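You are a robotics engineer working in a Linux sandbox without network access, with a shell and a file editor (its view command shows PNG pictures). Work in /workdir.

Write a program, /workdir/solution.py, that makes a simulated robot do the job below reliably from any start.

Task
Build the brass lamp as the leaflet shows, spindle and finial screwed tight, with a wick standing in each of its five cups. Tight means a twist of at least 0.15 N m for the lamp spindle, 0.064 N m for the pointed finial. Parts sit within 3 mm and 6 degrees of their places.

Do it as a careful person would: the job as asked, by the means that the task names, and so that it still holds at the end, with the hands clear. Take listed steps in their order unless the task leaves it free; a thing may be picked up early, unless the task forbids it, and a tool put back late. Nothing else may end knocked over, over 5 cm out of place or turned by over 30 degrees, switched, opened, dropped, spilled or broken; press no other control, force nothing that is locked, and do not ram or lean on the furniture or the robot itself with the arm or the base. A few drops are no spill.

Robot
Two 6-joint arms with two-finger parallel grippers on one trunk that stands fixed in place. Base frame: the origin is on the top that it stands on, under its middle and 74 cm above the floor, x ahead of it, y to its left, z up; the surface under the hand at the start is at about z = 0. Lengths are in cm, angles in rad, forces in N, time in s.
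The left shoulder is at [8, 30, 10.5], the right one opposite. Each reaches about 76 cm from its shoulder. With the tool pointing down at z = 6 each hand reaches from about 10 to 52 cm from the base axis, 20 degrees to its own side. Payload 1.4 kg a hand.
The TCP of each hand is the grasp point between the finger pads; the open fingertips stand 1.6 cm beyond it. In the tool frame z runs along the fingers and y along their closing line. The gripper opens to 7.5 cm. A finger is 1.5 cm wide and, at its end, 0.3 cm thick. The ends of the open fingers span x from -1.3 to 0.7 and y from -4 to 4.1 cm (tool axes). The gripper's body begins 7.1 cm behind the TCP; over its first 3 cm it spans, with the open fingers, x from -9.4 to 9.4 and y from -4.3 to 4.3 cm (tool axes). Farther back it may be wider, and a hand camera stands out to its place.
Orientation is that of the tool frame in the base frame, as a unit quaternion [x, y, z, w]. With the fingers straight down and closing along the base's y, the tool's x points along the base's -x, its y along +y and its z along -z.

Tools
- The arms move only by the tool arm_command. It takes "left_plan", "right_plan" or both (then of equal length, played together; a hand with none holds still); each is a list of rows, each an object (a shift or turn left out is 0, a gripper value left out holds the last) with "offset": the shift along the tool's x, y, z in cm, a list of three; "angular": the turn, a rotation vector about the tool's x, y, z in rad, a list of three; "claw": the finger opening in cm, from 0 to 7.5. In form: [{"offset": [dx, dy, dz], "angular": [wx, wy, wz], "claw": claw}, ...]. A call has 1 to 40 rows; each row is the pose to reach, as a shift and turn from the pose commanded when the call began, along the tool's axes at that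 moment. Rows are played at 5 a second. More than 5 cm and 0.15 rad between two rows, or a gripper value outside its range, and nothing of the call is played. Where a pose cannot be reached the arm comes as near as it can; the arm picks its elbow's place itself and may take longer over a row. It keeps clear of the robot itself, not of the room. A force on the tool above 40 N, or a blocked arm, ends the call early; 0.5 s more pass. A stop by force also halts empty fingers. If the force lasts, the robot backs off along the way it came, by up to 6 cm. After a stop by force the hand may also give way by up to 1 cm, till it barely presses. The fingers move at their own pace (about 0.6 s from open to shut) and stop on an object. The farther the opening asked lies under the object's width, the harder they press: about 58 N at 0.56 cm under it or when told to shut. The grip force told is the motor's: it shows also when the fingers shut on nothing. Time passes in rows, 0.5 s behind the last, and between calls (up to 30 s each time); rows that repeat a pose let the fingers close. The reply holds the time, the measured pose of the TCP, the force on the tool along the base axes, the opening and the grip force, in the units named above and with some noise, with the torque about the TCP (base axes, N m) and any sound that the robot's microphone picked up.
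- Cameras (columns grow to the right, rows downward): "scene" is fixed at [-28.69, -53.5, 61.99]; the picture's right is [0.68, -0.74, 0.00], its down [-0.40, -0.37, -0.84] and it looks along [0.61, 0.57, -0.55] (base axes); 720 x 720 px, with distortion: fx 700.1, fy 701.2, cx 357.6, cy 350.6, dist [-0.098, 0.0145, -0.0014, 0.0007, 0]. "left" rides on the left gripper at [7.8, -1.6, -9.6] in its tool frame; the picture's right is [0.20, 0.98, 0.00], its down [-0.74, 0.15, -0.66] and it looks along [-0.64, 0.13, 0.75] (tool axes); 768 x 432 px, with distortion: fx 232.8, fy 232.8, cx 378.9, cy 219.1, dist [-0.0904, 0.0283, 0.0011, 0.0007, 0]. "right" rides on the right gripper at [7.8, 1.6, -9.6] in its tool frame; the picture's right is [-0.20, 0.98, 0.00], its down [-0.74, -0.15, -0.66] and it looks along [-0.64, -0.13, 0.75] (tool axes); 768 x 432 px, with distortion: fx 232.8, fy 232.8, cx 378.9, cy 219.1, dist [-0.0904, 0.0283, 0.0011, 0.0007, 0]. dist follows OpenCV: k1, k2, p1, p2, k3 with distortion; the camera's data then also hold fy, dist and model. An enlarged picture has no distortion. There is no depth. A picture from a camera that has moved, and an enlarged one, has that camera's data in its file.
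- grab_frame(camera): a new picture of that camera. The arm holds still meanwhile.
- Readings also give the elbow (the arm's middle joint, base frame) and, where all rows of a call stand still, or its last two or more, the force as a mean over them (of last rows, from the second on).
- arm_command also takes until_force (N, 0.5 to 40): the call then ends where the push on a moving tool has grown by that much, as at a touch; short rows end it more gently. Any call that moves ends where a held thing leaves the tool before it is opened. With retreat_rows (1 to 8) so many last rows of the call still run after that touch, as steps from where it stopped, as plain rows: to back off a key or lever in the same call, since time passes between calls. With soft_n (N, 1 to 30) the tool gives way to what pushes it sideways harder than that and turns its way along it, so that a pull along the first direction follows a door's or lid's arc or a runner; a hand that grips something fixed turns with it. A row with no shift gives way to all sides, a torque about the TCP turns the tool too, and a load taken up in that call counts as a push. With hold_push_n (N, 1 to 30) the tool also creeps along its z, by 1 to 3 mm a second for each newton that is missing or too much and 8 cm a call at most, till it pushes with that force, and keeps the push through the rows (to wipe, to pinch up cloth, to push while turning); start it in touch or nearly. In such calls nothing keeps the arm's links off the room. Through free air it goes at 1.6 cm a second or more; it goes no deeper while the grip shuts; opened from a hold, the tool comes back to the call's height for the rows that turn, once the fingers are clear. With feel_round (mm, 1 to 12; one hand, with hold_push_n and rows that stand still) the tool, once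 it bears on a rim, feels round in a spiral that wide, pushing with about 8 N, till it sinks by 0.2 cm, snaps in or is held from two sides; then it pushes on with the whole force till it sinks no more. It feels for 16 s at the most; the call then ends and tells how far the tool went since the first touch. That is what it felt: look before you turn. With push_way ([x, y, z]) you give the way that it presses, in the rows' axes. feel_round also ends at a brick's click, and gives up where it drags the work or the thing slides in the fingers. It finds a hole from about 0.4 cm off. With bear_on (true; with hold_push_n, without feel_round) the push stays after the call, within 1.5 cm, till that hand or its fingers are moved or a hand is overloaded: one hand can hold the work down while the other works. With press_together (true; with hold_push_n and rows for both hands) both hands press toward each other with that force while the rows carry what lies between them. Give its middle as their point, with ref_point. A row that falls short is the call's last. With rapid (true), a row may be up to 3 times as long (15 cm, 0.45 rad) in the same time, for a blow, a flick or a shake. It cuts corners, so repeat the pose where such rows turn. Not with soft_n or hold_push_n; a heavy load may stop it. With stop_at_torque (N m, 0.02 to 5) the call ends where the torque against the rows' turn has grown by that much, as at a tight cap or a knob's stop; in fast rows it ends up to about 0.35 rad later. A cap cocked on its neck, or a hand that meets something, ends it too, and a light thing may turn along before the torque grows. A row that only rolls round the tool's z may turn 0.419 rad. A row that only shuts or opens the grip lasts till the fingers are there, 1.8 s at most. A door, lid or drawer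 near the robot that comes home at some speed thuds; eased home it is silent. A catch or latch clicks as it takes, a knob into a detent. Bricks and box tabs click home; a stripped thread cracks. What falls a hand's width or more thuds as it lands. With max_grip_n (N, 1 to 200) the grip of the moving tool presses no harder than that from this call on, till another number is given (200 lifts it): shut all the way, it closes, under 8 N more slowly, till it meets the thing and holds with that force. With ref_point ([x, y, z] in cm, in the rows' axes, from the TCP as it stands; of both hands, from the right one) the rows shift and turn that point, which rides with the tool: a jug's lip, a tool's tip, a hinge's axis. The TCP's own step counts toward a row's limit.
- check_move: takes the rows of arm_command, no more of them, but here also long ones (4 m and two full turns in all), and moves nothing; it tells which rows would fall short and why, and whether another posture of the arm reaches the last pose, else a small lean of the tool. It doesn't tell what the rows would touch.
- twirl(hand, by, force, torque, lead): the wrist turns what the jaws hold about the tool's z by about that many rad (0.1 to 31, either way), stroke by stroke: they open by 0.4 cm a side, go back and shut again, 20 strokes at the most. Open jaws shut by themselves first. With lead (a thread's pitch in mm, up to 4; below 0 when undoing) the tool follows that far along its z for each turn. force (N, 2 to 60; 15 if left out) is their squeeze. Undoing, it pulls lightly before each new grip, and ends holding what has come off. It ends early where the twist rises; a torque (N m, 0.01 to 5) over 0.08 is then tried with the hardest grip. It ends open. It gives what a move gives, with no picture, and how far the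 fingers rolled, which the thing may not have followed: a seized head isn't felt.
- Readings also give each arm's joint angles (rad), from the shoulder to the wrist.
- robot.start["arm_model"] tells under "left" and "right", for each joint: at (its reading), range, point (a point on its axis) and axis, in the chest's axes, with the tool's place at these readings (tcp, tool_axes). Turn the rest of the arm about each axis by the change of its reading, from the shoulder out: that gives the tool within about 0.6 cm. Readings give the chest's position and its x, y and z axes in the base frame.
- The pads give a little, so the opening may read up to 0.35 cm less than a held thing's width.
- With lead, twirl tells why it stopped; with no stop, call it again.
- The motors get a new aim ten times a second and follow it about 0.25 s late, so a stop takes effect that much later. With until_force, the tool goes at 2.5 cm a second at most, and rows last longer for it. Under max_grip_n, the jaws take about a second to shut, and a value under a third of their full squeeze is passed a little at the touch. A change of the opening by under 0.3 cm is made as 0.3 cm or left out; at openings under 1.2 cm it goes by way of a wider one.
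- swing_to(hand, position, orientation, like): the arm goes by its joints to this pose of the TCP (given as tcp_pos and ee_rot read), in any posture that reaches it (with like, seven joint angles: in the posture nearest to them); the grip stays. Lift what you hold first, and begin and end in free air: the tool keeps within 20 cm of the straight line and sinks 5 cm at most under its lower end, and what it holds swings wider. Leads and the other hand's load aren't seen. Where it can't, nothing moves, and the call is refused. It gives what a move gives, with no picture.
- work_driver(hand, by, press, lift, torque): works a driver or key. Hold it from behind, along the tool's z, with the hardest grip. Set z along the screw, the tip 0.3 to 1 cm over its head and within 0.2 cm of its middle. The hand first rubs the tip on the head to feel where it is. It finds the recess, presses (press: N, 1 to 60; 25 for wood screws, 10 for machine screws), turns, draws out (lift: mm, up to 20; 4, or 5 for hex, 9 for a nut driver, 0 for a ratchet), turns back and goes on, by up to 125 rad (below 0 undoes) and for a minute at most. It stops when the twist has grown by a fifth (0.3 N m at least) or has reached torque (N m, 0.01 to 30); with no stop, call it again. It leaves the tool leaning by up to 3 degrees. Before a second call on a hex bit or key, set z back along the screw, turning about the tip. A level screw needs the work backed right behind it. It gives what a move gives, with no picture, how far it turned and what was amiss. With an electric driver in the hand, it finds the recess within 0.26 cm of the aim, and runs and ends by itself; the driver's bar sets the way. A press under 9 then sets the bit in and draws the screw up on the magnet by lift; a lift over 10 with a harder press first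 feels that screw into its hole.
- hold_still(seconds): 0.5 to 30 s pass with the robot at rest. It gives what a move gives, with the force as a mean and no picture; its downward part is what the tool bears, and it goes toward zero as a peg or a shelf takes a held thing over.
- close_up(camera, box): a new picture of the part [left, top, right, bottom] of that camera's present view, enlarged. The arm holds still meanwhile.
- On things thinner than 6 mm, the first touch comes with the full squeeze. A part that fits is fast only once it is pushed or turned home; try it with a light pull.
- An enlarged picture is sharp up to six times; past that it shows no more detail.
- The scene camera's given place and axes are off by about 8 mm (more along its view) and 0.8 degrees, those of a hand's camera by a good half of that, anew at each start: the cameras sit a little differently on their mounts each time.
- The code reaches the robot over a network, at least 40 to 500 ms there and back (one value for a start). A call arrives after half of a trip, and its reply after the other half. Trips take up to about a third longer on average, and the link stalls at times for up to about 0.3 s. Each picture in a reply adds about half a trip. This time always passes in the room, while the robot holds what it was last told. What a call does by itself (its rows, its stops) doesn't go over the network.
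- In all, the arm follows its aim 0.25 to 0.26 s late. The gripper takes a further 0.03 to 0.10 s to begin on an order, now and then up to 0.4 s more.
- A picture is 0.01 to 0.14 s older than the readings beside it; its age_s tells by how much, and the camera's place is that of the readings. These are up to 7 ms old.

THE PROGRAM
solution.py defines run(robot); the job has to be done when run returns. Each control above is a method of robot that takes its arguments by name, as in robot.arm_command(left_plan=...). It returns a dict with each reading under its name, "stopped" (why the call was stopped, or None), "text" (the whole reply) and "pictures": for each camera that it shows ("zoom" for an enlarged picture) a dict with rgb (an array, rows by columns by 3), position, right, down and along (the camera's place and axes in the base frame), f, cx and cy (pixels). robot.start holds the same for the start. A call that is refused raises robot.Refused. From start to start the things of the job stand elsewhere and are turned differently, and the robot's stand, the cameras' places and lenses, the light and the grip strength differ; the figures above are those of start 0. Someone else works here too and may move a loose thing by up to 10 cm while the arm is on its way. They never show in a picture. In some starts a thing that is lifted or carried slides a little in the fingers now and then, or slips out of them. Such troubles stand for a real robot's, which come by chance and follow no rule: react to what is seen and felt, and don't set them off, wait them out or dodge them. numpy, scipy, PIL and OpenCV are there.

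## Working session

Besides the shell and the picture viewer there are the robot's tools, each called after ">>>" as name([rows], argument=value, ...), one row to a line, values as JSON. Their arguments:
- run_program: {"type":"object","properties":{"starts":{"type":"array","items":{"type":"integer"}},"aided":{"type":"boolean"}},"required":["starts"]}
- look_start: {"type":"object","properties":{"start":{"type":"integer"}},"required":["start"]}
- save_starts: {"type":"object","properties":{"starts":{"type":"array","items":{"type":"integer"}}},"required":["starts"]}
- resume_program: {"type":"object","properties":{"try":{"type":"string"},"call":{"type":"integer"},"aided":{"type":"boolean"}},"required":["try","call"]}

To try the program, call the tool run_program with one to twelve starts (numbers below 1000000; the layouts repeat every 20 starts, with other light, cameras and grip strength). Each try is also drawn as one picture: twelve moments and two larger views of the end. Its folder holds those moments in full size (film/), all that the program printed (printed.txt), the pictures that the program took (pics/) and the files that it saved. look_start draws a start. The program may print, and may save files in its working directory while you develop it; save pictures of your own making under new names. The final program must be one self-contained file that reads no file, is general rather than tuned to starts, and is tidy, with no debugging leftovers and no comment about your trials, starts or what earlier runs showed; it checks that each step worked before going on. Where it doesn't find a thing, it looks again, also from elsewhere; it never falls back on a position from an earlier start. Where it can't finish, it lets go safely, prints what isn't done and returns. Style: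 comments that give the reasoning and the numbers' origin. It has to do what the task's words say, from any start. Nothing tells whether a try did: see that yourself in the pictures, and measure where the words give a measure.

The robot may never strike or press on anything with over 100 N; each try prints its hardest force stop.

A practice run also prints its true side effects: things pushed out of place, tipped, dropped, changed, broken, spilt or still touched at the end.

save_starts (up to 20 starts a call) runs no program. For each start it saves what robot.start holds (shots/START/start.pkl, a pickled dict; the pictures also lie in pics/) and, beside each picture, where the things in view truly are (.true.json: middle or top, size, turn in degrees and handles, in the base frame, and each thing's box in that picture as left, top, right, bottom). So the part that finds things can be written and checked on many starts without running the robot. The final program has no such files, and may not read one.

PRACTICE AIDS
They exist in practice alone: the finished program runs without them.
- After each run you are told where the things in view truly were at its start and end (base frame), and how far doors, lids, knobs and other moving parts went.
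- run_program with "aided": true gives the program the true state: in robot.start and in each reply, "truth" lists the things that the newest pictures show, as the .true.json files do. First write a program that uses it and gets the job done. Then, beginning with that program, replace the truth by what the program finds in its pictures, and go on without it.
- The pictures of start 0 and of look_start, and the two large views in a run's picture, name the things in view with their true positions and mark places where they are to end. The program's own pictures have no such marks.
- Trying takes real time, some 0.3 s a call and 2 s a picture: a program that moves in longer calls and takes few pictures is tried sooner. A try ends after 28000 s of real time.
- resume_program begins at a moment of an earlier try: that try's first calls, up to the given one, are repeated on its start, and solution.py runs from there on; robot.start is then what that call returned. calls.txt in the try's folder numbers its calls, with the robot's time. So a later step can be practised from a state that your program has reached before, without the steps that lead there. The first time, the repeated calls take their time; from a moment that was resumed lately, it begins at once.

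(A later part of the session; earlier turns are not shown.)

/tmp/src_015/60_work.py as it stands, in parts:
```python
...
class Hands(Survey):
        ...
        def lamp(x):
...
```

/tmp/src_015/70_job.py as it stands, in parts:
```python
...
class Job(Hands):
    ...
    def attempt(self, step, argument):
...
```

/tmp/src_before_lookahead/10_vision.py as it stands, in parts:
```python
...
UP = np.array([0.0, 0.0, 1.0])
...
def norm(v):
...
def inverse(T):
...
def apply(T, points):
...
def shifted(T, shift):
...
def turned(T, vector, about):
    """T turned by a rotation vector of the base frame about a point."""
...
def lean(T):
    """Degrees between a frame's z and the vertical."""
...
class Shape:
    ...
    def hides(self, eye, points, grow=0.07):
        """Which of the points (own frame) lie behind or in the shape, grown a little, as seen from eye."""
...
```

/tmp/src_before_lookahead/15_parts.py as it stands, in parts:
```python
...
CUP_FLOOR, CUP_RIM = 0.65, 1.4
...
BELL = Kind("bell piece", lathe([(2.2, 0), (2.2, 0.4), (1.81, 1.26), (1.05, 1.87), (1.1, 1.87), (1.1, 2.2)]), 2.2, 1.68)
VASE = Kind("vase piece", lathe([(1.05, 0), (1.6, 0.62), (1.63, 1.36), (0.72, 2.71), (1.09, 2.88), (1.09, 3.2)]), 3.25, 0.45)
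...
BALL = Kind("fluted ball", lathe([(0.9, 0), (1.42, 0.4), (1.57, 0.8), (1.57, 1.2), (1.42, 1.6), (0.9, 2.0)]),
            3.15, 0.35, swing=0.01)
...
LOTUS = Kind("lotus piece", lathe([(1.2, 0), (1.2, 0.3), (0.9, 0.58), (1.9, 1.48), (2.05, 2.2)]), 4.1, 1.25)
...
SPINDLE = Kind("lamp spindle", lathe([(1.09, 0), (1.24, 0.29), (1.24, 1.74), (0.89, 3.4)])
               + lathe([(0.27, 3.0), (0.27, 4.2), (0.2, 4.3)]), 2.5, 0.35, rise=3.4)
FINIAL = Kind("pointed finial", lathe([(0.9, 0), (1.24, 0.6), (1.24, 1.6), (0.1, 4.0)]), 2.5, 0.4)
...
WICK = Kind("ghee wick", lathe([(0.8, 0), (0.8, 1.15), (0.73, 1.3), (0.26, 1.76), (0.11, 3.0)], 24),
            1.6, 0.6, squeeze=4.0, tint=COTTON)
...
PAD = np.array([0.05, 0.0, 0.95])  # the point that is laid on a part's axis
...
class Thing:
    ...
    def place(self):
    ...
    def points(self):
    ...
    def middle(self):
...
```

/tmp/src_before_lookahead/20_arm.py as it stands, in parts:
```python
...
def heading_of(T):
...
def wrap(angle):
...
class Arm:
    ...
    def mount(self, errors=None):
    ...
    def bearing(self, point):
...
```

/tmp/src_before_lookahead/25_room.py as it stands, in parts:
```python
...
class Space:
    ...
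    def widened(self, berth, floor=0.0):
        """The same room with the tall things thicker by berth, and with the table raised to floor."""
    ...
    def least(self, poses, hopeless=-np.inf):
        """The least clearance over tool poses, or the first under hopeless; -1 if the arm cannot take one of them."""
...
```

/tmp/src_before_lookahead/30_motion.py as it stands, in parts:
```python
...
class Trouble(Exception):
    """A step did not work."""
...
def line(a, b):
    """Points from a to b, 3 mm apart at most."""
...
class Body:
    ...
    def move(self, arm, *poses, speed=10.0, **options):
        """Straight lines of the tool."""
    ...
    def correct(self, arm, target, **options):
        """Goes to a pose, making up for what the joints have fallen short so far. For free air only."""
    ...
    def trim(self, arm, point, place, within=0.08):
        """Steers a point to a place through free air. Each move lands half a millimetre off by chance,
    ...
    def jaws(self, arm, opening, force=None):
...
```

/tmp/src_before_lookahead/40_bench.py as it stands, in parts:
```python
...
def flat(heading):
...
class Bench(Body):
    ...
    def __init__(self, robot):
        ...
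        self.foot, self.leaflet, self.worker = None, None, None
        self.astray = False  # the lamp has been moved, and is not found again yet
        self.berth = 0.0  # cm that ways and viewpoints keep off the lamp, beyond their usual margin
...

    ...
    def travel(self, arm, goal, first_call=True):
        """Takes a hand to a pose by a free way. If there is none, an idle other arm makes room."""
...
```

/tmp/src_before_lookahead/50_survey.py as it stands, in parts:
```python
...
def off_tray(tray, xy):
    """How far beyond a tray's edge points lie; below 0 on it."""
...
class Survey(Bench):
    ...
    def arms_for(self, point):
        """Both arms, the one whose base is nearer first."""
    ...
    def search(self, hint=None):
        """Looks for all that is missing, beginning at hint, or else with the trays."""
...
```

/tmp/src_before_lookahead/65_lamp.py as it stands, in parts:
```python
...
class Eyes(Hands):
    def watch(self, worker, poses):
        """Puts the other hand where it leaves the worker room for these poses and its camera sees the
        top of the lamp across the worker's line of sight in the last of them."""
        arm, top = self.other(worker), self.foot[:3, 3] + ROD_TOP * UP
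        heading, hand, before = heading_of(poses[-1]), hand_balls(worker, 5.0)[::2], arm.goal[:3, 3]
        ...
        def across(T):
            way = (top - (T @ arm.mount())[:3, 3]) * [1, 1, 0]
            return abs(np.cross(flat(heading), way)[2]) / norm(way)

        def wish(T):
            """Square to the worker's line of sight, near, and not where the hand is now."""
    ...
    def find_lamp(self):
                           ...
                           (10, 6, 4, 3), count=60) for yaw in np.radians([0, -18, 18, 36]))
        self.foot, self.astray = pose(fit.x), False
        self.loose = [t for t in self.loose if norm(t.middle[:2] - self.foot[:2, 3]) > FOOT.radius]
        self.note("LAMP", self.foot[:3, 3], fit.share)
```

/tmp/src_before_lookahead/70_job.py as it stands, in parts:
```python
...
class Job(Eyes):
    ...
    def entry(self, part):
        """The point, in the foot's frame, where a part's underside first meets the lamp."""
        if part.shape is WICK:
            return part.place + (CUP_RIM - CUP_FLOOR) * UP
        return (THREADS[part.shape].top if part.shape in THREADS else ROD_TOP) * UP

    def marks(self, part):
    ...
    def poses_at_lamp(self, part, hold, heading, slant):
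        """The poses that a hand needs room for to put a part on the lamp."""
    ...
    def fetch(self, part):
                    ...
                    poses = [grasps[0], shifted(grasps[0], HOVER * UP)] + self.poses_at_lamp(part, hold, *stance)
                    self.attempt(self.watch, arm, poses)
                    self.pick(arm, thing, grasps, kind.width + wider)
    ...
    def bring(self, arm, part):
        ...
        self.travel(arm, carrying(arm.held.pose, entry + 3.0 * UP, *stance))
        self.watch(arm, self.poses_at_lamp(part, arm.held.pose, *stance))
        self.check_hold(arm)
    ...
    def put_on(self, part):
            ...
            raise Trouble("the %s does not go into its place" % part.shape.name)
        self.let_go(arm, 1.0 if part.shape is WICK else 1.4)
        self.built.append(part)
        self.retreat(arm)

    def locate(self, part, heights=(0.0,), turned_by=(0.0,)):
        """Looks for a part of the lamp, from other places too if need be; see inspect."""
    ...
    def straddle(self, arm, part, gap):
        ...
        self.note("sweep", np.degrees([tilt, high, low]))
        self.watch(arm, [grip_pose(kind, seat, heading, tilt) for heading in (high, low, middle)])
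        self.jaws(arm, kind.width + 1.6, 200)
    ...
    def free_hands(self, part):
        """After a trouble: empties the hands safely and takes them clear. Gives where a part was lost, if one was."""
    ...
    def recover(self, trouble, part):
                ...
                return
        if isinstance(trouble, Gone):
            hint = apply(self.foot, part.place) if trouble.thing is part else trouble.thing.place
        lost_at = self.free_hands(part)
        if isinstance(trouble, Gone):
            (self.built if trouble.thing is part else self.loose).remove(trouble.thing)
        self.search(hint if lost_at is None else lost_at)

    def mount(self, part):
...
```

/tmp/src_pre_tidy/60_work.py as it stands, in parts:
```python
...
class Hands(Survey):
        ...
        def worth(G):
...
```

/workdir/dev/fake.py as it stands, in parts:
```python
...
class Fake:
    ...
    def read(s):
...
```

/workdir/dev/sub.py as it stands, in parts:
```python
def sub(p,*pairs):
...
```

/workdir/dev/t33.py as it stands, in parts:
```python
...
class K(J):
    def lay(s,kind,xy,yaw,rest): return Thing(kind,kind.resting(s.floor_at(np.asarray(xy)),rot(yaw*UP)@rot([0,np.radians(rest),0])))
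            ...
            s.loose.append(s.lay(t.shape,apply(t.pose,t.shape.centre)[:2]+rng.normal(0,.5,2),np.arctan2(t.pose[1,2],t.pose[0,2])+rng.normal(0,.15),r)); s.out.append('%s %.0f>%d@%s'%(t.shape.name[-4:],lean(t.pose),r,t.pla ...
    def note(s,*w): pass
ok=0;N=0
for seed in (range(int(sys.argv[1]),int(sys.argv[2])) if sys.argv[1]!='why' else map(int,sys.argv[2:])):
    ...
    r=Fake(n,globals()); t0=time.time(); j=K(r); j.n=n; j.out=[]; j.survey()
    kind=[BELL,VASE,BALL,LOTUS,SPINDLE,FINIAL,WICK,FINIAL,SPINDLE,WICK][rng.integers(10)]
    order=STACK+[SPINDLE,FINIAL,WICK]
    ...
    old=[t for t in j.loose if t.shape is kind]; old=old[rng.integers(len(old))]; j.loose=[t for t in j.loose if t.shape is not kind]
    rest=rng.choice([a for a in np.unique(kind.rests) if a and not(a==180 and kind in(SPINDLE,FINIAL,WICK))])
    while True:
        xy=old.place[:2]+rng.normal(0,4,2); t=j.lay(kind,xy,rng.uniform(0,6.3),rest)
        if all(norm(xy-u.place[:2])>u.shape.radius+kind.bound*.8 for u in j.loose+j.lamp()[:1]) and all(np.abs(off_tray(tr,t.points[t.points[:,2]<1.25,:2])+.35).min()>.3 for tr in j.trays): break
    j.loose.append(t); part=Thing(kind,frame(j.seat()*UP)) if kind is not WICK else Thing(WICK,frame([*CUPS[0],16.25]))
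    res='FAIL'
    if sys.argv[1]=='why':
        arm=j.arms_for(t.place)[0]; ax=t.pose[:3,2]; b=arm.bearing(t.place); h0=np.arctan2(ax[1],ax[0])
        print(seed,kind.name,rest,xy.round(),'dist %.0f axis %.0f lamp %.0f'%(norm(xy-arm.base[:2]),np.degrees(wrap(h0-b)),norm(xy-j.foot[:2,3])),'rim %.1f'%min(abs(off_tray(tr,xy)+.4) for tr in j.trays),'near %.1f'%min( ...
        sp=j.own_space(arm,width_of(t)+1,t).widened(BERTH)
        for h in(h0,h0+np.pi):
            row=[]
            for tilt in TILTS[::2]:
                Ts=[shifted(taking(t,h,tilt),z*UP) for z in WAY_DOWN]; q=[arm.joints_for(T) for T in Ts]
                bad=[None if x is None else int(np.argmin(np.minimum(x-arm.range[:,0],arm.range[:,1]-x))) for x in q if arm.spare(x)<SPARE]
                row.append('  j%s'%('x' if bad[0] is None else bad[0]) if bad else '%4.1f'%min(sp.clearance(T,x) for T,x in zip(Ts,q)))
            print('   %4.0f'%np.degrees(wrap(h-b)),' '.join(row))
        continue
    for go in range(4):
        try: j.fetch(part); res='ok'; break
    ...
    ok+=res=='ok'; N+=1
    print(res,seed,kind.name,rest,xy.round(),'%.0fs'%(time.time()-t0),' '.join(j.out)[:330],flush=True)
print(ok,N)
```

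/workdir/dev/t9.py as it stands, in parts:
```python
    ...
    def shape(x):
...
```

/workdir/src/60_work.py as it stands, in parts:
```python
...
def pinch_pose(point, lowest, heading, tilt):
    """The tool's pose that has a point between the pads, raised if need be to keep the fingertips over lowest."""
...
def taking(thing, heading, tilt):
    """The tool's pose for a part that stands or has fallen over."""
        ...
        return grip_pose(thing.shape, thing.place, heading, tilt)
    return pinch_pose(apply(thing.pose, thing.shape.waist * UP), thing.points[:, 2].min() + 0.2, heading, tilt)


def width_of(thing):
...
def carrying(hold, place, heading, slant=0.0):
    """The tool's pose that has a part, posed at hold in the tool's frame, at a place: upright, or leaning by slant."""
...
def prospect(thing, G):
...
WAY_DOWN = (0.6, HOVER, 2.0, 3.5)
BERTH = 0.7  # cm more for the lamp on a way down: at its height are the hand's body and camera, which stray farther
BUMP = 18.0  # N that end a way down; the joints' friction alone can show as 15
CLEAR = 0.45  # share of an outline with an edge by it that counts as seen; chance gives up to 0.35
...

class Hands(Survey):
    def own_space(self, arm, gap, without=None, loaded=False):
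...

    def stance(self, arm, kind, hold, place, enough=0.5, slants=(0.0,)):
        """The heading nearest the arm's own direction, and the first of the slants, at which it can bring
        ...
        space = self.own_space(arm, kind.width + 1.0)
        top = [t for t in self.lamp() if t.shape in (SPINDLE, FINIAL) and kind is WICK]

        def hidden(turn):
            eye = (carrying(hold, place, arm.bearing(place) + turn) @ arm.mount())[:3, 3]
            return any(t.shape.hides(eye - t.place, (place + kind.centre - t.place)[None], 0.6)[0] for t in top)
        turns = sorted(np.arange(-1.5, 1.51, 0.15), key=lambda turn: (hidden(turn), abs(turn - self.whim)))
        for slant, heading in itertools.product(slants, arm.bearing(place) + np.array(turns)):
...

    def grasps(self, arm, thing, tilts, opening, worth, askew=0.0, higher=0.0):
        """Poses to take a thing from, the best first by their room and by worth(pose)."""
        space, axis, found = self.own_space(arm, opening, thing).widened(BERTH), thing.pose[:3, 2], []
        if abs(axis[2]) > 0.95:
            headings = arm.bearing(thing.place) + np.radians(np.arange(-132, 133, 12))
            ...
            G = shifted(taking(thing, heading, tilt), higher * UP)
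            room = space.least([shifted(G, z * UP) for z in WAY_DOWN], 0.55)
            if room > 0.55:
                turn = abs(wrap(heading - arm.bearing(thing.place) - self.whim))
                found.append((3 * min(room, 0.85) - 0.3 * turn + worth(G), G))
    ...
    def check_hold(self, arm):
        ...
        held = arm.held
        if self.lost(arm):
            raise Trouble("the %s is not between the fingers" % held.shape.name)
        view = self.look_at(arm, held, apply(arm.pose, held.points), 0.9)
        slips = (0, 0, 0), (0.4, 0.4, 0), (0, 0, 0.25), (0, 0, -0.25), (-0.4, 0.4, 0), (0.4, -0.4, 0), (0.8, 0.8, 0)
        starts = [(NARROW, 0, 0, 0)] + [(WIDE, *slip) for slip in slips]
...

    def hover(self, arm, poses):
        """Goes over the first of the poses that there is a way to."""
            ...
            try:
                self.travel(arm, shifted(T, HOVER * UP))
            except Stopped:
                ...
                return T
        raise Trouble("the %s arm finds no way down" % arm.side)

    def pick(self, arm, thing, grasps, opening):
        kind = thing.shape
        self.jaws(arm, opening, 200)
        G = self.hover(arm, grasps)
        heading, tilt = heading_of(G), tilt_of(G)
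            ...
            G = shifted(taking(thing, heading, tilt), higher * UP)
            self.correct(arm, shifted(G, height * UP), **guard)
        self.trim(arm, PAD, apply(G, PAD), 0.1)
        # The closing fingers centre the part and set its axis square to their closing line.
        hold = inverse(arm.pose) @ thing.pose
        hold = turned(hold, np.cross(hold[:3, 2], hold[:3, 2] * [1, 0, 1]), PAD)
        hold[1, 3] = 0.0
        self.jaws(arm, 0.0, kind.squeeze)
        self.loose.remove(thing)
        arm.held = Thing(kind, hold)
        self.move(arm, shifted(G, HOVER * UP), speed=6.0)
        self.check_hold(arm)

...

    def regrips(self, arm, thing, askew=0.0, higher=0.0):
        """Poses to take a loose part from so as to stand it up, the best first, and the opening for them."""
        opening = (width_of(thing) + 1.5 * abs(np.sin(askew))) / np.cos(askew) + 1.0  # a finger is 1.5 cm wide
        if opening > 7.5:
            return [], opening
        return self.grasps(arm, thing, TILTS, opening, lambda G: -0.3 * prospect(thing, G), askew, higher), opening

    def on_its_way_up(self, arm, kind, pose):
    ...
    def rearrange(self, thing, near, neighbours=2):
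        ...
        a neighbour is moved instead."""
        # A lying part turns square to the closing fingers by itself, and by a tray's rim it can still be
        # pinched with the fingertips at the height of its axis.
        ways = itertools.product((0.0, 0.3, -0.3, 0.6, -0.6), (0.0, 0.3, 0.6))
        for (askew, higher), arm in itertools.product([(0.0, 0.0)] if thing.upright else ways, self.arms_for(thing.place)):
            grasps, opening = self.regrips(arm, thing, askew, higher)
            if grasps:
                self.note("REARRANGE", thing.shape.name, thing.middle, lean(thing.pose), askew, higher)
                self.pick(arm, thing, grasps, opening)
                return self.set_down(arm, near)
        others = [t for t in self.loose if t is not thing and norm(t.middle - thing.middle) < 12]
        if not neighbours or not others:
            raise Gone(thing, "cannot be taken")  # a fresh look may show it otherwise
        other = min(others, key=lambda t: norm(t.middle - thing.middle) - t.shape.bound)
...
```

```bash
cd /workdir; export OMP_NUM_THREADS=1; cp -r src /tmp/src_027; python3 - <<'E'
exec(open('/workdir/dev/sub.py').read())
sub('src/60_work.py',
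'''    return pinch_pose(apply(thing.pose, thing.shape.waist * UP), thing.points[:, 2].min() + 0.2, heading, tilt)
''','''    along = thing.shape.height / 2 if endwise(thing.pose[:3, 2] @ flat(heading + np.pi / 2)) else thing.shape.waist
    return pinch_pose(apply(thing.pose, along * UP), thing.points[:, 2].min() + 0.2, heading, tilt)


def endwise(share):
    """Whether a part is taken by its ends, with this share of its axis along the fingers' closing line."""
    return abs(share) > 0.75


def raised(T, height, slope=0.0):
    """A pose on the way down to T: straight over it or, but for the last 6 mm, slope cm behind it for each cm up."""
    return shifted(T, height * UP - slope * max(height - 0.6, 0.0) * flat(heading_of(T)))
''',
'''BUMP = 18.0''','''SLOPE = 1.7  # of a way in from the side, which keeps the hand's body under the oil dish
BUMP = 18.0''',
'''        top = [t for t in self.lamp() if t.shape in (SPINDLE, FINIAL) and kind is WICK]

        def hidden(turn):
            eye = (carrying(hold, place, arm.bearing(place) + turn) @ arm.mount())[:3, 3]
            return any(t.shape.hides(eye - t.place, (place + kind.centre - t.place)[None], 0.6)[0] for t in top)
''','''
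        def hidden(turn):
            return kind is WICK and self.behind_top(arm, carrying(hold, place, arm.bearing(place) + turn), place + kind.centre)
''',
'''    def stance(self, arm, kind''','''    def behind_top(self, arm, T, point):
        """Whether the spindle or the finial hides a point, or the 6 mm round it, from the camera of a hand at T."""
        eye = (T @ arm.mount())[:3, 3]
        return any(t.shape.hides(eye - t.place, (point - t.place)[None], 0.6)[0]
                   for t in self.lamp() if t.shape in (SPINDLE, FINIAL))

    def stance(self, arm, kind''',
'''worth, askew=0.0, higher=0.0):
        """Poses to take a thing from, the best first by their room and by worth(pose)."""
        space, axis, found = self.own_space(arm, opening, thing).widened(BERTH), thing.pose[:3, 2], []
''','''worth, askew=0.0, higher=0.0, slope=0.0):
        """Poses to take a thing from, the best first by their room and by worth(pose). A way in from the
        side is the last resort, for things right by the lamp, so it does without the berth."""
        space, axis, found = self.own_space(arm, opening, thing).widened(0.0 if slope else BERTH), thing.pose[:3, 2], []
''',
'''            room = space.least([shifted(G, z * UP) for z in WAY_DOWN], 0.55)
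            if room > 0.55:
                turn''','''            room = space.least([raised(G, z, slope) for z in WAY_DOWN + (1.0, 1.5) * bool(slope)], 0.55)
            if room > 0.55:
                turn''',
'''    def hover(self, arm, poses):''','''    def hover(self, arm, poses, slope=0.0):''',
'''self.travel(arm, shifted(T, HOVER * UP))''','''self.travel(arm, raised(T, HOVER, slope))''',
'''    def pick(self, arm, thing, grasps, opening):''','''    def pick(self, arm, thing, grasps, opening, slope=0.0):''',
'''G = self.hover(arm, grasps)''','''G = self.hover(arm, grasps, slope)''',
'''self.correct(arm, shifted(G, height * UP), **guard)''','''self.correct(arm, raised(G, height, slope), **guard)''',
'''        # The closing fingers centre the part and set its axis square to their closing line.
        hold = inverse(arm.pose) @ thing.pose
        hold = turned(hold, np.cross(hold[:3, 2], hold[:3, 2] * [1, 0, 1]), PAD)
        hold[1, 3] = 0.0
''','''        # The closing fingers centre the part and set its axis square to their closing line, or along it.
        hold = inverse(arm.pose) @ thing.pose
        hold = turned(hold, np.cross(hold[:3, 2], hold[:3, 2] * ([0, 1, 0] if endwise(hold[1, 2]) else [1, 0, 1])), PAD)
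        hold[1, 3] = -hold[1, 2] * kind.height / 2
''',
'''        self.move(arm, shifted(G, HOVER * UP), speed=6.0)
''','''        self.move(arm, *[raised(G, z, slope) for z in (1.2,) * bool(slope) + (HOVER,)], speed=6.0)
''',
'''    def regrips(self, arm, thing, askew=0.0, higher=0.0):''','''    def regrips(self, arm, thing, askew=0.0, higher=0.0, slope=0.0):''',
'''        opening = (width_of(thing) + 1.5 * abs(np.sin(askew))) / np.cos(askew) + 1.0  # a finger is 1.5 cm wide
        if opening > 7.5:
            return [], opening
        return self.grasps(arm, thing, TILTS, opening, lambda G: -0.3 * prospect(thing, G), askew, higher), opening
''','''        width, off = (thing.shape.height, askew - np.pi / 2) if endwise(np.sin(askew)) else (width_of(thing), askew)
        opening = (width + 1.5 * abs(np.sin(off))) / np.cos(off) + 1.0  # a finger is 1.5 cm wide
        if opening > 7.5:
            return [], opening
        return self.grasps(arm, thing, TILTS, opening, lambda G: -0.3 * prospect(thing, G), askew, higher, slope), opening
''',
'''        # pinched with the fingertips at the height of its axis.
        ways = itertools.product((0.0, 0.3, -0.3, 0.6, -0.6), (0.0, 0.3, 0.6))
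        for (askew, higher), arm in itertools.product([(0.0, 0.0)] if thing.upright else ways, self.arms_for(thing.place)):
            grasps, opening = self.regrips(arm, thing, askew, higher)
            if grasps:
                self.note("REARRANGE", thing.shape.name, thing.middle, lean(thing.pose), askew, higher)
                self.pick(arm, thing, grasps, opening)
''','''        # pinched with the fingertips at the height of its axis. If nothing else does, it is taken by its ends.
        slopes = (0.0, SLOPE) if norm(thing.middle[:2] - self.foot[:2, 3]) < 14 else (0.0,)
        ways = [(0.0, 0.0, slope) for slope in slopes] if thing.upright else [
            (across + askew, higher, slope) for across, slope, askew, higher
            in itertools.product((0.0, np.pi / 2), slopes, (0.0, 0.3, -0.3, 0.6, -0.6), (0.0, 0.3, 0.6))]
        for (askew, higher, slope), arm in itertools.product(ways, self.arms_for(thing.place)):
            grasps, opening = self.regrips(arm, thing, askew, higher, slope)
            if grasps:
                self.note("REARRANGE", thing.shape.name, thing.middle, lean(thing.pose), askew, higher, slope)
                self.pick(arm, thing, grasps, opening, slope)
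''')
E
python3 - <<'E'
s=open('/workdir/dev/t33.py').read()
s=s.replace("xy=old.place[:2]+rng.normal(0,4,2); t=j.lay(kind,xy,rng.uniform(0,6.3),rest)\n        if all(norm(xy-u.place[:2])>u.shape.radius+kind.bound*.8 for u in j.loose+j.lamp()[:1])",
 "xy=j.foot[:2,3]+rng.uniform(6,11)*flat(np.arctan2(*(old.place-j.foot[:3,3])[1::-1])+rng.normal(0,.7))[:2]; t=j.lay(kind,xy,rng.uniform(0,6.3),rest)\n        if np.linalg.norm(t.points[:,:2]-j.foot[:2,3],axis=1).min()>5.6 and all(norm(xy-u.place[:2])>u.shape.radius+kind.bound*.8 for u in j.loose)")
s=s.replace("if a and not(a==180","if not(a==180").replace("[BELL,VASE,BALL,LOTUS,SPINDLE,FINIAL,WICK,FINIAL,SPINDLE,WICK]","[BELL,VASE,BALL,LOTUS,SPINDLE,FINIAL,WICK,WICK,WICK,WICK]")
s=s.replace("    def note(s,*w): pass","    def note(s,*w):\n        if w[0]=='REARRANGE': s.out.append('[%s]'%','.join('%.1f'%x for x in w[4:]))")
s=s.replace("for go in range(4)","for go in range(2)")
s=s.replace("xy.round(),'%.0fs'","'r%.1f a%.0f ax%.0f'%(norm(xy-j.foot[:2,3]),np.degrees(np.arctan2(*(xy-j.foot[:2,3])[::-1])),np.degrees(np.arccos(abs(t0ax@(xy-j.foot[:2,3]))/norm(xy-j.foot[:2,3])/max(norm(t0ax),1e-9)))),'%.0fs'").replace("    res='FAIL'","    res='FAIL'; t0ax=t.pose[:2,2].copy()")
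open('/workdir/dev/t34.py','w').write(s)
E
dev/mk.sh; (timeout 500 python3 dev/t34.py 0 40 > /tmp/mc_a.txt 2>&1) & (timeout 500 python3 dev/t34.py 40 80 > /tmp/mc_b.txt 2>&1); wait; cat /tmp/mc_a.txt /tmp/mc_b.txt | sed 's/ cannot be taken//g' | cut -c1-130
```

```text
ok 0 ghee wick 90 r8.7 a-146 ax80 12s [0.3,0.0,0.0] wick 90>90@[ 25 -23] [0.0,0.0,0.0] wick 30>0@[ 25 -22]
ok 1 lamp spindle 90 r10.8 a-70 ax53 5s [-0.6,0.0,0.0] ndle 27>0@[ 15 -10]
ok 2 ghee wick 0 r10.1 a169 ax90 3s 
ok 3 ghee wick 0 r10.0 a-142 ax90 5s 
ok 4 ghee wick 90 r10.9 a-82 ax59 3s [0.0,0.6,0.0] wick 14>0@[ 18 -14]
ok 5 ghee wick 0 r8.6 a-79 ax90 1s 
FAIL 6 lamp spindle 90 r7.7 a-159 ax66 15s !the lamp spindle !the lamp spindle
FAIL 7 ghee wick 90 r9.9 a-131 ax59 14s [0.3,0.0,0.0] !the right arm finds no way down [0.3,0.0,0.0] !the right arm finds no way d
ok 8 ghee wick 0 r7.6 a-130 ax90 7s [0.0,0.0,1.7] wick 0>0@[26 -2]
ok 9 lamp spindle 101 r7.4 a-136 ax56 7s [-0.6,0.0,1.7] ndle 91>90@[17  0] [0.0,0.0,0.0] ndle 90>90@[15  9] [0.0,0.0,0.0] ndle 22>
ok 10 ghee wick 0 r10.1 a-98 ax90 4s 
ok 11 vase piece 0 r8.5 a109 ax90 1s 
ok 12 ghee wick 90 r8.7 a168 ax75 8s [-0.6,0.0,0.0] wick 90>90@[26 25] [0.0,0.0,0.0] wick 22>0@[26 32]
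FAIL 13 ghee wick 90 r10.1 a-95 ax57 12s [-0.6,0.6,0.0] !the right arm finds no way down [-0.6,0.6,0.0] !the right arm finds no wa
ok 14 vase piece 180 r7.8 a23 ax90 7s [0.0,0.0,0.0] iece 140>106@[26 26] [0.0,0.0,0.0] iece 46>48@[16 12] [0.0,0.0,0.0] iece 17>0@
ok 15 ghee wick 90 r7.7 a-149 ax5 5s [0.0,0.0,1.7] wick 18>0@[ 16 -12]
ok 16 pointed finial 90 r8.2 a-34 ax21 9s [0.0,0.0,1.7] nial 90>90@[ 29 -18] [0.0,0.0,0.0] nial 26>0@[17 10]
ok 17 ghee wick 0 r8.8 a-150 ax90 6s 
ok 18 ghee wick 0 r7.4 a-132 ax90 8s [0.0,0.0,1.7] wick 0>0@[17 -1]
ok 19 pointed finial 90 r10.6 a-54 ax76 6s [0.3,0.0,0.0] nial 14>0@[ 17 -10]
ok 20 ghee wick 0 r6.6 a-90 ax90 4s [0.0,0.0,1.7] wick 0>0@[ 32 -13]
ok 21 lotus piece 180 r9.0 a26 ax90 19s [0.0,0.0,0.0] iece 180>180@[35 20] [0.0,0.0,0.0] iece 180>180@[20  0] [0.0,0.0,0.0] iece 1
ok 22 ghee wick 90 r10.9 a-55 ax3 3s [0.0,0.0,0.0] wick 18>0@[ 24 -21]
ok 23 bell piece 180 r9.2 a114 ax90 7s [0.0,0.0,0.0] iece 128>127@[26 14] [0.0,0.0,0.0] iece 127>127@[26 14] [0.0,0.0,0.0] iece 12
ok 24 lotus piece 0 r8.0 a53 ax90 2s 
ok 25 pointed finial 0 r9.9 a8 ax90 5s [0.0,0.0,0.0] nial 0>0@[ 33 -19]
ok 26 ghee wick 90 r8.7 a-99 ax20 7s [0.6,0.0,1.7] wick 89>90@[ 30 -30] [0.0,0.0,0.0] wick 26>0@[ 30 -20]
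ok 27 bell piece 180 r10.7 a88 ax90 4s [0.0,0.0,0.0] iece 128>127@[34 32] [0.0,0.0,0.0] iece 63>0@[22 44]
ok 28 ghee wick 0 r9.8 a-126 ax90 2s 
ok 29 ghee wick 90 r8.6 a-114 ax19 3s [0.0,0.0,0.0] wick 90>90@[16  1] [0.0,0.0,0.0] wick 30>0@[25 22]
ok 30 vase piece 48 r8.1 a41 ax7 4s [0.3,0.0,0.0] iece 1>0@[27 27]
ok 31 pointed finial 115 r9.4 a-60 ax79 7s [0.0,0.0,0.0] nial 91>90@[27 24] [0.0,0.0,0.0] nial 22>0@[17 -3]
ok 32 ghee wick 90 r7.9 a-97 ax15 10s [0.0,0.0,1.7] wick 18>0@[ 25 -24]
ok 33 ghee wick 0 r10.5 a-97 ax90 1s 
ok 34 bell piece 0 r10.4 a-132 ax90 2s 
ok 35 vase piece 48 r8.3 a136 ax25 2s [0.0,0.0,0.0] iece 32>0@[23  2]
ok 36 lotus piece 0 r8.0 a69 ax90 1s 
ok 37 vase piece 106 r9.3 a15 ax58 4s [0.0,0.0,0.0] iece 82>88@[26 23] [0.0,0.0,0.0] iece 48>48@[19 13] [0.0,0.0,0.0] iece 4>0@[25
FAIL 38 fluted ball 69 r7.2 a118 ax69 26s !the fluted ball !the fluted ball
FAIL 39 ghee wick 0 r6.7 a-127 ax90 8s !the ghee wick !the ghee wick
35 40
ok 40 pointed finial 115 r9.5 a-121 ax68 8s [0.0,0.6,0.0] nial 91>90@[ 30 -21] [0.0,0.0,0.0] nial 26>0@[ 32 -14]
ok 41 ghee wick 90 r7.7 a-108 ax35 4s [0.0,0.0,1.7] wick 22>0@[ 26 -25]
ok 42 bell piece 180 r8.2 a119 ax90 6s [0.0,0.0,0.0] iece 128>127@[30 22] [0.0,0.0,0.0] iece 127>127@[33 37] [0.0,0.0,0.0] iece 63
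ok 43 pointed finial 90 r8.9 a-59 ax30 4s [0.3,0.0,0.0] nial 22>0@[ 16 -11]
ok 44 ghee wick 90 r8.0 a-76 ax45 5s [0.0,0.0,1.7] wick 90>90@[ 37 -18] [0.0,0.0,0.0] wick 34>0@[ 36 -18]
ok 45 ghee wick 90 r8.0 a-81 ax53 5s [0.3,0.3,1.7] wick 22>0@[ 25 -22]
ok 46 pointed finial 115 r10.7 a-130 ax2 9s [0.0,0.0,1.7] nial 92>90@[ 30 -21] [0.0,0.0,0.0] nial 22>0@[ 20 -45]
ok 47 bell piece 180 r9.8 a18 ax90 4s [0.0,0.0,0.0] iece 128>127@[25 19] [0.0,0.0,0.0] iece 59>0@[34 10]
ok 48 vase piece 48 r9.0 a104 ax33 3s [0.0,0.0,0.0] iece 0>0@[26 26]
ok 49 bell piece 127 r9.0 a118 ax73 11s [0.6,0.0,0.0] iece 128>127@[16 -2] [0.0,0.0,0.0] iece 127>127@[16 -7] [0.0,0.0,0.0] iece 6
ok 50 ghee wick 90 r8.7 a-167 ax72 5s [0.0,0.0,0.0] wick 90>90@[19  8] [0.0,0.0,0.0] wick 26>0@[26 27]
ok 51 lotus piece 180 r9.9 a32 ax90 5s [0.0,0.0,0.0] iece 104>65@[17 -4] [0.0,0.0,0.0] iece 1>0@[ 18 -11]
ok 52 ghee wick 0 r8.6 a-110 ax90 5s [0.0,0.0,0.0] wick 0>0@[18  7]
ok 53 ghee wick 90 r9.3 a-48 ax62 19s [-0.3,0.3,0.0] !the left arm finds no way down [-0.3,0.3,0.0] wick 98>90@[28 20] [0.0,0.0,0.
ok 54 lotus piece 0 r8.6 a150 ax90 2s 
FAIL 55 ghee wick 90 r7.1 a-50 ax48 32s !the ghee wick !the ghee wick
ok 56 lotus piece 180 r8.7 a139 ax90 18s [0.0,0.0,0.0] iece 180>180@[16 -8] [0.0,0.0,0.0] iece 104>65@[17  9] [0.0,0.0,0.0] iece 1
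ok 57 bell piece 180 r8.3 a165 ax90 5s [0.0,0.0,0.0] iece 128>127@[18  8] [0.0,0.0,0.0] iece 127>127@[18  8] [0.0,0.0,0.0] iece 63
ok 58 pointed finial 0 r10.4 a-149 ax90 4s 
ok 59 ghee wick 90 r6.8 a-96 ax87 10s [1.6,0.0,1.7] wick 90>90@[ 25 -27] [0.0,0.0,0.0] wick 14>0@[ 37 -15]
ok 60 vase piece 48 r10.3 a105 ax65 3s [0.0,0.0,0.0] iece 4>0@[16 -5]
ok 61 lamp spindle 90 r9.9 a-106 ax2 2s [0.0,0.0,0.0] ndle 22>0@[ 15 -10]
ok 62 lamp spindle 90 r9.7 a-74 ax2 4s [0.0,0.0,0.0] ndle 90>90@[ 30 -23] [0.0,0.0,0.0] ndle 22>0@[ 33 -23]
ok 63 lamp spindle 90 r11.0 a-144 ax34 3s [0.0,0.0,0.0] ndle 14>0@[ 16 -13]
ok 64 pointed finial 115 r8.6 a-159 ax86 9s [0.6,0.0,1.7] nial 91>90@[23 -5] [0.0,0.0,0.0] nial 22>0@[ 22 -42]
ok 65 vase piece 0 r8.6 a110 ax90 1s 
ok 66 ghee wick 0 r6.5 a-76 ax90 5s [0.0,0.0,1.7] wick 0>0@[ 29 -14]
ok 67 ghee wick 90 r8.6 a-110 ax34 5s [0.0,0.6,1.7] wick 22>0@[ 23 -41]
ok 68 lamp spindle 90 r10.2 a-55 ax79 5s [0.6,0.3,0.0] ndle 20>0@[ 18 -14]
ok 69 bell piece 127 r8.6 a-145 ax50 5s [-0.3,0.0,0.0] iece 128>127@[15 13] [0.0,0.0,0.0] iece 63>0@[16 -1]
ok 70 ghee wick 0 r7.6 a-136 ax90 6s [0.0,0.0,1.7] wick 0>0@[29 -5]
ok 71 ghee wick 0 r9.8 a-97 ax90 1s 
ok 72 ghee wick 90 r7.2 a-171 ax70 13s [1.6,0.0,1.7] wick 90>90@[ 25 -25] [0.0,0.0,0.0] wick 14>0@[18  7]
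ok 73 ghee wick 90 r7.3 a-87 ax81 10s [1.6,0.0,1.7] wick 90>90@[ 25 -24] [0.0,0.0,0.0] wick 14>0@[ 34 -15]
ok 74 vase piece 180 r8.6 a116 ax90 6s [0.0,0.0,0.0] iece 104>106@[14 10] [0.0,0.0,0.0] iece 46>48@[18 13] [0.0,0.0,0.0] iece 12>0
ok 75 ghee wick 0 r9.3 a-103 ax90 2s 
ok 76 pointed finial 115 r10.9 a-36 ax64 4s [0.0,0.0,0.0] nial 91>90@[ 35 -16] [0.0,0.0,0.0] nial 22>0@[ 23 -41]
ok 77 bell piece 180 r8.8 a-151 ax90 5s [0.0,0.0,0.0] iece 128>127@[19 -5] [0.0,0.0,0.0] iece 63>0@[ 17 -13]
ok 78 ghee wick 0 r8.6 a-133 ax90 10s [0.0,0.0,0.0] wick 0>0@[16  0]
ok 79 vase piece 180 r7.9 a77 ax90 4s [0.0,0.0,0.0] iece 108>106@[26 23] [0.0,0.0,0.0] iece 83>88@[28 21] [0.0,0.0,0.0] iece 32>0@
39 40
```

```bash
cd /workdir; export OMP_NUM_THREADS=1; python3 - <<'E'
s=open('/workdir/dev/t34.py').read()
a=s.index("    if sys.argv[1]=='why':"); b=s.index("    for go in range(2)")
s=s[:a]+'''    if sys.argv[1]=='why':
        h0=np.arctan2(*(j.foot[:2,3]-xy)[::-1]); print(seed,kind.name,rest,xy.round(1),j.foot[:2,3].round(1),'rim %.1f'%min(abs(off_tray(tr,xy)+.4) for tr in j.trays),'near %.1f'%min([norm(xy-u.place[:2]) for u in j.loose if u is not t]+[99]))
        for arm in (j.left,j.right):
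          sp=j.own_space(arm,width_of(t)+1,t); nl=copy.copy(sp); nl.columns=sp.columns[~sp.tall]; nf=copy.copy(nl); nf.columns=nl.columns[:-3]
          for h in h0+np.radians([-40,-20,0,20,40]):
            row=[]
            for tilt in np.radians([38,42,46,50]):
                Ts=[raised(taking(t,h,tilt),z,SLOPE) for z in WAY_DOWN+(1,1.5)]
                row.append('/'.join('%.1f'%s_.least(Ts) for s_ in(sp,nl,nf)))
            if any(not r.startswith('-1.0/-1.0') for r in row): print('  ',arm.side,'%4.0f'%np.degrees(wrap(h-arm.bearing(xy))),'  '.join(row))
        continue
'''+s[b:]
open('/workdir/dev/t34.py','w').write(s)
E
python3 dev/t34.py why 39 55 38 6 20 | cut -c1-140
```

```text
39 ghee wick 0 [22.1 -3.3] [26.1  2. ] rim 7.4 near 99.0
   left   77 -0.0/-0.0/0.6  -0.2/-0.2/-0.2  -0.9/-0.9/-0.9  -1.5/-1.5/-1.5
   right  -46 -2.7/-2.7/-2.7  -2.6/-2.6/-2.6  -2.6/-2.6/-2.6  -2.6/-2.6/-2.6
   right  -26 0.2/0.5/1.3  0.5/0.5/1.3  0.5/0.5/1.0  0.1/0.1/0.1
   right   -6 0.3/1.0/1.3  0.5/1.0/1.3  -1.0/-1.0/-1.0  -1.0/-1.0/-1.0
   right   14 0.3/0.5/1.3  0.5/0.5/1.2  -1.0/-1.0/-1.0  -1.0/-1.0/-1.0
   right   34 -0.0/-0.0/1.3  0.0/0.0/0.6  -0.2/-0.2/-0.2  -0.4/-0.4/-0.4
55 ghee wick 90 [41.6 -8.8] [37.  -3.4] rim 7.7 near 99.0
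   right   59 0.0/0.0/0.9  0.1/0.1/0.9  0.1/0.1/0.2  -0.3/-0.3/-0.3
   right   79 0.5/0.5/0.9  0.6/0.6/0.9  0.6/0.6/0.6  -0.3/-0.3/-0.3
38 fluted ball 69 [20.3 18.5] [23.7 12.1] rim 5.7 near 19.3
6 lamp spindle 90 [13.5 -5.8] [20.7 -3.1] rim 8.7 near 13.5
   left   59 -6.1/-6.1/-6.1  -6.2/-6.2/-6.2  -7.0/-7.0/-7.0  -7.8/-7.8/-7.8
   left   79 -5.7/-5.7/-5.7  -5.9/-5.9/-5.9  -6.1/-6.1/-6.1  -1.0/-1.0/-1.0
   right  -72 -5.7/-5.7/-5.7  -5.9/-5.9/-5.9  -1.0/-1.0/-1.0  -1.0/-1.0/-1.0
   right  -52 -3.8/-3.8/-3.8  -4.4/-4.4/-4.4  -5.1/-5.1/-5.1  -5.2/-5.2/-5.2
   right  -32 -0.7/-0.7/-0.7  -0.9/-0.9/-0.9  -1.0/-1.0/-1.0  -1.0/-1.0/-1.0
20 ghee wick 0 [27.5 -5.2] [27.5  1.4] rim 3.6 near 99.0
   right    1 -0.2/-0.1/1.3  -0.2/-0.0/0.9  -1.0/-1.0/-1.0  -1.0/-1.0/-1.0
   right   21 0.3/0.4/1.3  0.4/0.4/1.3  0.4/0.4/0.6  -0.3/-0.3/-0.3
   right   41 0.5/0.9/1.3  0.8/0.9/1.3  0.6/0.6/0.6  -0.3/-0.3/-0.3
   right   61 -0.0/0.4/1.3  0.3/0.4/1.3  0.4/0.4/0.6  -0.3/-0.3/-0.3
   right   81 -0.2/-0.1/1.3  -0.2/-0.0/1.3  -1.0/-1.0/-1.0  -1.0/-1.0/-1.0
0 0
```

```bash
cd /workdir; export OMP_NUM_THREADS=1; python3 - <<'E'
exec(open('/workdir/dev/sub.py').read())
sub('src/60_work.py',
'''so it does without the berth."""
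        space, axis, found = self.own_space(arm, opening, thing).widened(0.0 if slope else BERTH), thing.pose[:3, 2], []
''','''so it makes do with less room."""
        berth, enough, heights = (0.0, 0.35, WAY_DOWN + (1.0, 1.5)) if slope else (BERTH, 0.55, WAY_DOWN)
        space, axis, found = self.own_space(arm, opening, thing).widened(berth), thing.pose[:3, 2], []
''',
'''for z in WAY_DOWN + (1.0, 1.5) * bool(slope)], 0.55)
            if room > 0.55:''','''for z in heights], enough)
            if room > enough:''',
'''class Hands(Survey):''','''class NoWay(Trouble):
    """A hand has not set out for a place, because there is no way there."""


class Hands(Survey):''',
'''raise Trouble("the %s arm finds no way down"''','''raise NoWay("the %s arm finds no way down"''',
'''                self.pick(arm, thing, grasps, opening, slope)
                return self.set_down(arm, near)
''','''                try:
                    self.pick(arm, thing, grasps, opening, slope)
                except NoWay:
                    continue
                return self.set_down(arm, near)
''',
'''        self.move(arm, *[raised(G, z, slope) for z in (1.2,) * bool(slope) + (HOVER,)], speed=6.0)
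''','''        self.move(arm, raised(G, 1.2, slope), raised(G, HOVER, slope), speed=6.0)
''')
sub('src/65_lamp.py',
'''    def watch(self, worker, poses):
        """Puts the other hand where it leaves the worker room for these poses and its camera sees the
        top of the lamp across the worker's line of sight in the last of them."""
''','''    def watch(self, worker, poses, part):
        """Puts the other hand where it leaves the worker room for these poses and its camera sees a part's
        place across the worker's line of sight in the last of them."""
''',
'''            way = (top - (T @ arm.mount())[:3, 3]) * [1, 1, 0]
            return abs(np.cross(flat(heading), way)[2]) / norm(way)
''','''            way = (top - (T @ arm.mount())[:3, 3]) * [1, 1, 0]
            hidden = part.shape is WICK and self.behind_top(arm, T, apply(self.foot, part.place + CUP_RIM * UP))
            return abs(np.cross(flat(heading), way)[2]) / norm(way) - 0.5 * hidden
''',
'''        self.foot, self.astray = pose(fit.x), False
''','''        self.foot, self.astray, self.releases = pose(fit.x), False, {}
''')
sub('src/40_bench.py',
'''        self.astray = False  #''','''        self.releases = {}  # for each wick on the lamp: the arm that let it go, that arm's pose, and the wick as it was held
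        self.astray = False  #''')
sub('src/70_job.py',
'self.attempt(self.watch, arm, poses)','self.attempt(self.watch, arm, poses, part)',
'self.watch(arm, self.poses_at_lamp(part, arm.held.pose, *stance))','self.watch(arm, self.poses_at_lamp(part, arm.held.pose, *stance), part)',
'for heading in (high, low, middle)])','for heading in (high, low, middle)], part)',
'''        self.let_go(arm, 1.0 if part.shape is WICK else 1.4)
''','''        if part.shape is WICK:
            self.releases[part] = arm, arm.pose, arm.held
        self.let_go(arm, 1.0 if part.shape is WICK else 1.4)
''',
'''    def locate(self, part''','''    def take_back(self, part):
        """Grips a wick that does not stand in its cup, as it may have caught on the rim, from the pose that
        let it go: an arm repeats that to a millimetre or two. Tells whether there was anything to grip."""
        arm, pose, held = self.releases.pop(part)
        self.built.remove(part)
        gaps = [gap for gap in (4.2, 3.7, 3.2) if self.own_space(arm, gap).least([raised(pose, z) for z in (0.6, 2.0)]) > 0.3]
        self.jaws(arm, max(gaps + [WICK.width + 1.0]), 200)
        self.travel(arm, raised(pose, 3.0))
        for height in (1.2, 0.15):
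            self.correct(arm, raised(pose, height))
        self.trim(arm, PAD, apply(pose, PAD), 0.1)
        self.jaws(arm, 0.0, WICK.squeeze)
        arm.held = held
        self.note("BACK", arm.gap)
        if not self.lost(arm):
            return True
        self.let_go(arm, 1.0)
        self.retreat(arm)
        return False

    def locate(self, part''',
'''        if isinstance(trouble, Gone):
            hint = apply(self.foot, part.place) if trouble.thing is part else trouble.thing.place
        lost_at = self.free_hands(part)
        if isinstance(trouble, Gone):
            (self.built if trouble.thing is part else self.loose).remove(trouble.thing)
        self.search(hint if lost_at is None else lost_at)
''','''        gone = trouble.thing if isinstance(trouble, Gone) else None
        if gone:
            hint = apply(self.foot, part.place) if gone is part else gone.place
        if gone in self.releases:
            self.take_back(gone)  # it goes by way of the table, where its lean can be measured and put right
        lost_at = self.free_hands(part)
        self.built, self.loose = ([t for t in things if t is not gone] for things in (self.built, self.loose))
        self.search(hint if lost_at is None else lost_at)
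''',
''' Tells whether there was anything to grip."""''','''"""''',
'''        if not self.lost(arm):
            return True
        self.let_go(arm, 1.0)
        self.retreat(arm)
        return False
''','''        if self.lost(arm):
            self.let_go(arm, 1.0)
            self.retreat(arm)
''')
E
grep -n "def take_back" -A22 src/70_job.py; sed -n 1,133p src/20_arm.py | grep -n "def take" -A22
```

```text
228:    def take_back(self, part):
229-        """Grips a wick that does not stand in its cup, as it may have caught on the rim, from the pose that
230-        let it go: an arm repeats that to a millimetre or two."""
231-        arm, pose, held = self.releases.pop(part)
232-        self.built.remove(part)
233-        gaps = [gap for gap in (4.2, 3.7, 3.2) if self.own_space(arm, gap).least([raised(pose, z) for z in (0.6, 2.0)]) > 0.3]
234-        self.jaws(arm, max(gaps + [WICK.width + 1.0]), 200)
235-        self.travel(arm, raised(pose, 3.0))
236-        for height in (1.2, 0.15):
237-            self.correct(arm, raised(pose, height))
238-        self.trim(arm, PAD, apply(pose, PAD), 0.1)
239-        self.jaws(arm, 0.0, WICK.squeeze)
240-        arm.held = held
241-        self.note("BACK", arm.gap)
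242-        if self.lost(arm):
243-            self.let_go(arm, 1.0)
244-            self.retreat(arm)
245-
246-    def locate(self, part, heights=(0.0,), turned_by=(0.0,)):
247-        """Looks for a part of the lamp, from other places too if need be; see inspect."""
248-        arms = [self.worker] + [arm for arm in [self.other(self.worker)] if arm.watching and part.place[2] > 13]
249-        aside = 0.4 if part.shape is WICK else 0.3  # the task allows 3 mm and 6 degrees; a wick has play in its cup
250-        for look in range(3):
64:    def take(self, reply):
65-        side = self.side
66-        self.told = frame(reply[side + "_tcp_pos"], Rotation.from_quat(reply[side + "_ee_rot"]).as_matrix())
67-        coarse = np.array(reply[side + "_joint angles"])[JOINTS]  # the pose is told more finely than these
68-        fine = self.solve(self.told, coarse)
69-        self.q = coarse if fine is None else fine
70-        self.gap = reply[side + "_finger_gap"]
71-
72-    def chain(self, q):
73-        """The tool's pose, and each joint's axis and a point on it."""
74-        R, t, axes, points = np.eye(3), np.zeros(3), [], []
75-        for axis, point, angle in zip(self.axes, self.points, q - self.at):
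76-            axes.append(R @ axis)
77-            points.append(R @ point + t)
78-            step = rot(axis * angle)
79-            t, R = t + R @ (point - step @ point), R @ step
80-        return frame(t, R) @ self.home, np.array(axes), np.array(points)
81-
82-    def solve(self, T, q=None):
83-        """Joint angles of a told pose, with no regard to their ranges; None if out of reach."""
84-        if q is None:
85-            out = T[:3, 3] - 15 * T[:3, 2] - self.base
86-            q = np.array([np.arctan2(out[1], max(out[0], 3.0)) * self.axes[0, 2], 0.0, 1.7, 0.9, np.pi / 2, 0.0])
```

```bash
cd /workdir; export OMP_NUM_THREADS=1; python3 - <<'E'
exec(open('/workdir/dev/sub.py').read())
s=open('src/60_work.py').read()
a=s.index("        # A lying part turns square to the closing"); b=s.index("        for (askew, higher, slope), arm in")
s=s[:a]+s[b:]
open('src/60_work.py','w').write(s)
sub('src/60_work.py',
'itertools.product(ways, self.arms_for(thing.place))','itertools.product(self.ways_to_take(thing), self.arms_for(thing.place))',
'''    def regrips(self, arm''','''    def ways_to_take(self, thing):
        """Values of askew, higher and slope to try on a loose part, the best first. A lying part turns
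        square to the closing fingers by itself, and by a tray's rim it can still be pinched with the
        fingertips at the height of its axis. If nothing else does, it is taken by its ends."""
        steep = abs(thing.pose[2, 2])
        turns = (0.0, np.pi / 2) if steep < 0.3 else (0.0,)
        slopes = (0.0, SLOPE) if norm(thing.middle[:2] - self.foot[:2, 3]) < 14 else (0.0,)
        askews = (0.0,) if steep > 0.95 else (0.0, 0.3, -0.3, 0.6, -0.6)
        highers = (0.0,) if thing.upright else (0.0, 0.3, 0.6)
        return [(turn + askew, higher, slope) for turn, slope, askew, higher in itertools.product(turns, slopes, askews, highers)]

    def regrips(self, arm''',
'''        hold = turned(hold, np.cross(hold[:3, 2], hold[:3, 2] * ([0, 1, 0] if endwise(hold[1, 2]) else [1, 0, 1])), PAD)
''','''        axis = hold[:3, 2] * ([0, 1, 0] if endwise(hold[1, 2]) else [1, 0, 1])
        hold = turned(hold, np.cross(hold[:3, 2], axis / norm(axis)), PAD)
''')
sub('src/70_job.py','''        self.built.remove(part)
        gaps''','''        gaps''','''        arm.held = held
''','''        arm.held = held
        self.built.remove(part)
''')
E
grep -l "_resume" dev/* | tr '\n' ' '; ls -t dev | head -12 | tr '\n' ' '; f=$(grep -l "_resume" dev/* | grep -v logger | tail -1); echo $f; cat $f | head -40; sed -i 's/    def watch(s,\(.*\)poses)/    def watch(s,\1poses,part)/' dev/t11.py; grep -n "watch" dev/t11.py | cut -c1-200
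```

```text
dev/logger.py dev/res.py t34.py ph.py pm.py t33.py e30.py t32.py t11.py logger.py final.py t31.py t30.py t29.py dev/res.py
# python3 dev/res.py run call expfile : builds solution.py that resumes; expfile defines experiment(job)
import sys,pickle,base64,glob,ast
run,call,exp=sys.argv[1],int(sys.argv[2]),sys.argv[3]; d=f'/workdir/runs/{run}'
st=pickle.load(open(d+'/start.pkl','rb')); st.pop('truth',None); st.pop('text',None)
blob=base64.b64encode(pickle.dumps((st,pickle.load(open(d+'/states.pkl','rb'))[call]))).decode()
s=''.join(open(f).read() for f in sorted(glob.glob('/workdir/src/*.py')))+open(exp).read()
s+='\ndef run(robot):\n    import base64,pickle\n    experiment(_resume(robot,*pickle.loads(base64.b64decode("%s"))))\n'%blob+open('/workdir/dev/logger.py').read().replace("for k,v in robot.start.items()}","for k,v in robot.start.items() if v is not None}")
ast.parse(s); open('/workdir/solution.py','w').write(s)
47:        if w[0]=='watch': s.out.append('W')
```

```bash
cd /workdir; export OMP_NUM_THREADS=1; (timeout 560 python3 dev/t34.py 0 40 > /tmp/mc_a.txt 2>&1) & (timeout 560 python3 dev/t34.py 40 80 > /tmp/mc_b.txt 2>&1); wait; cat /tmp/mc_a.txt /tmp/mc_b.txt | grep -v "^ok" | sed 's/ cannot be taken//g' | cut -c1-170
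```

```text
FAIL 6 lamp spindle 90 r7.7 a-159 ax66 16s !the lamp spindle !the lamp spindle
FAIL 38 fluted ball 69 r7.2 a118 ax69 14s !the fluted ball !the fluted ball
38 40
40 40
```

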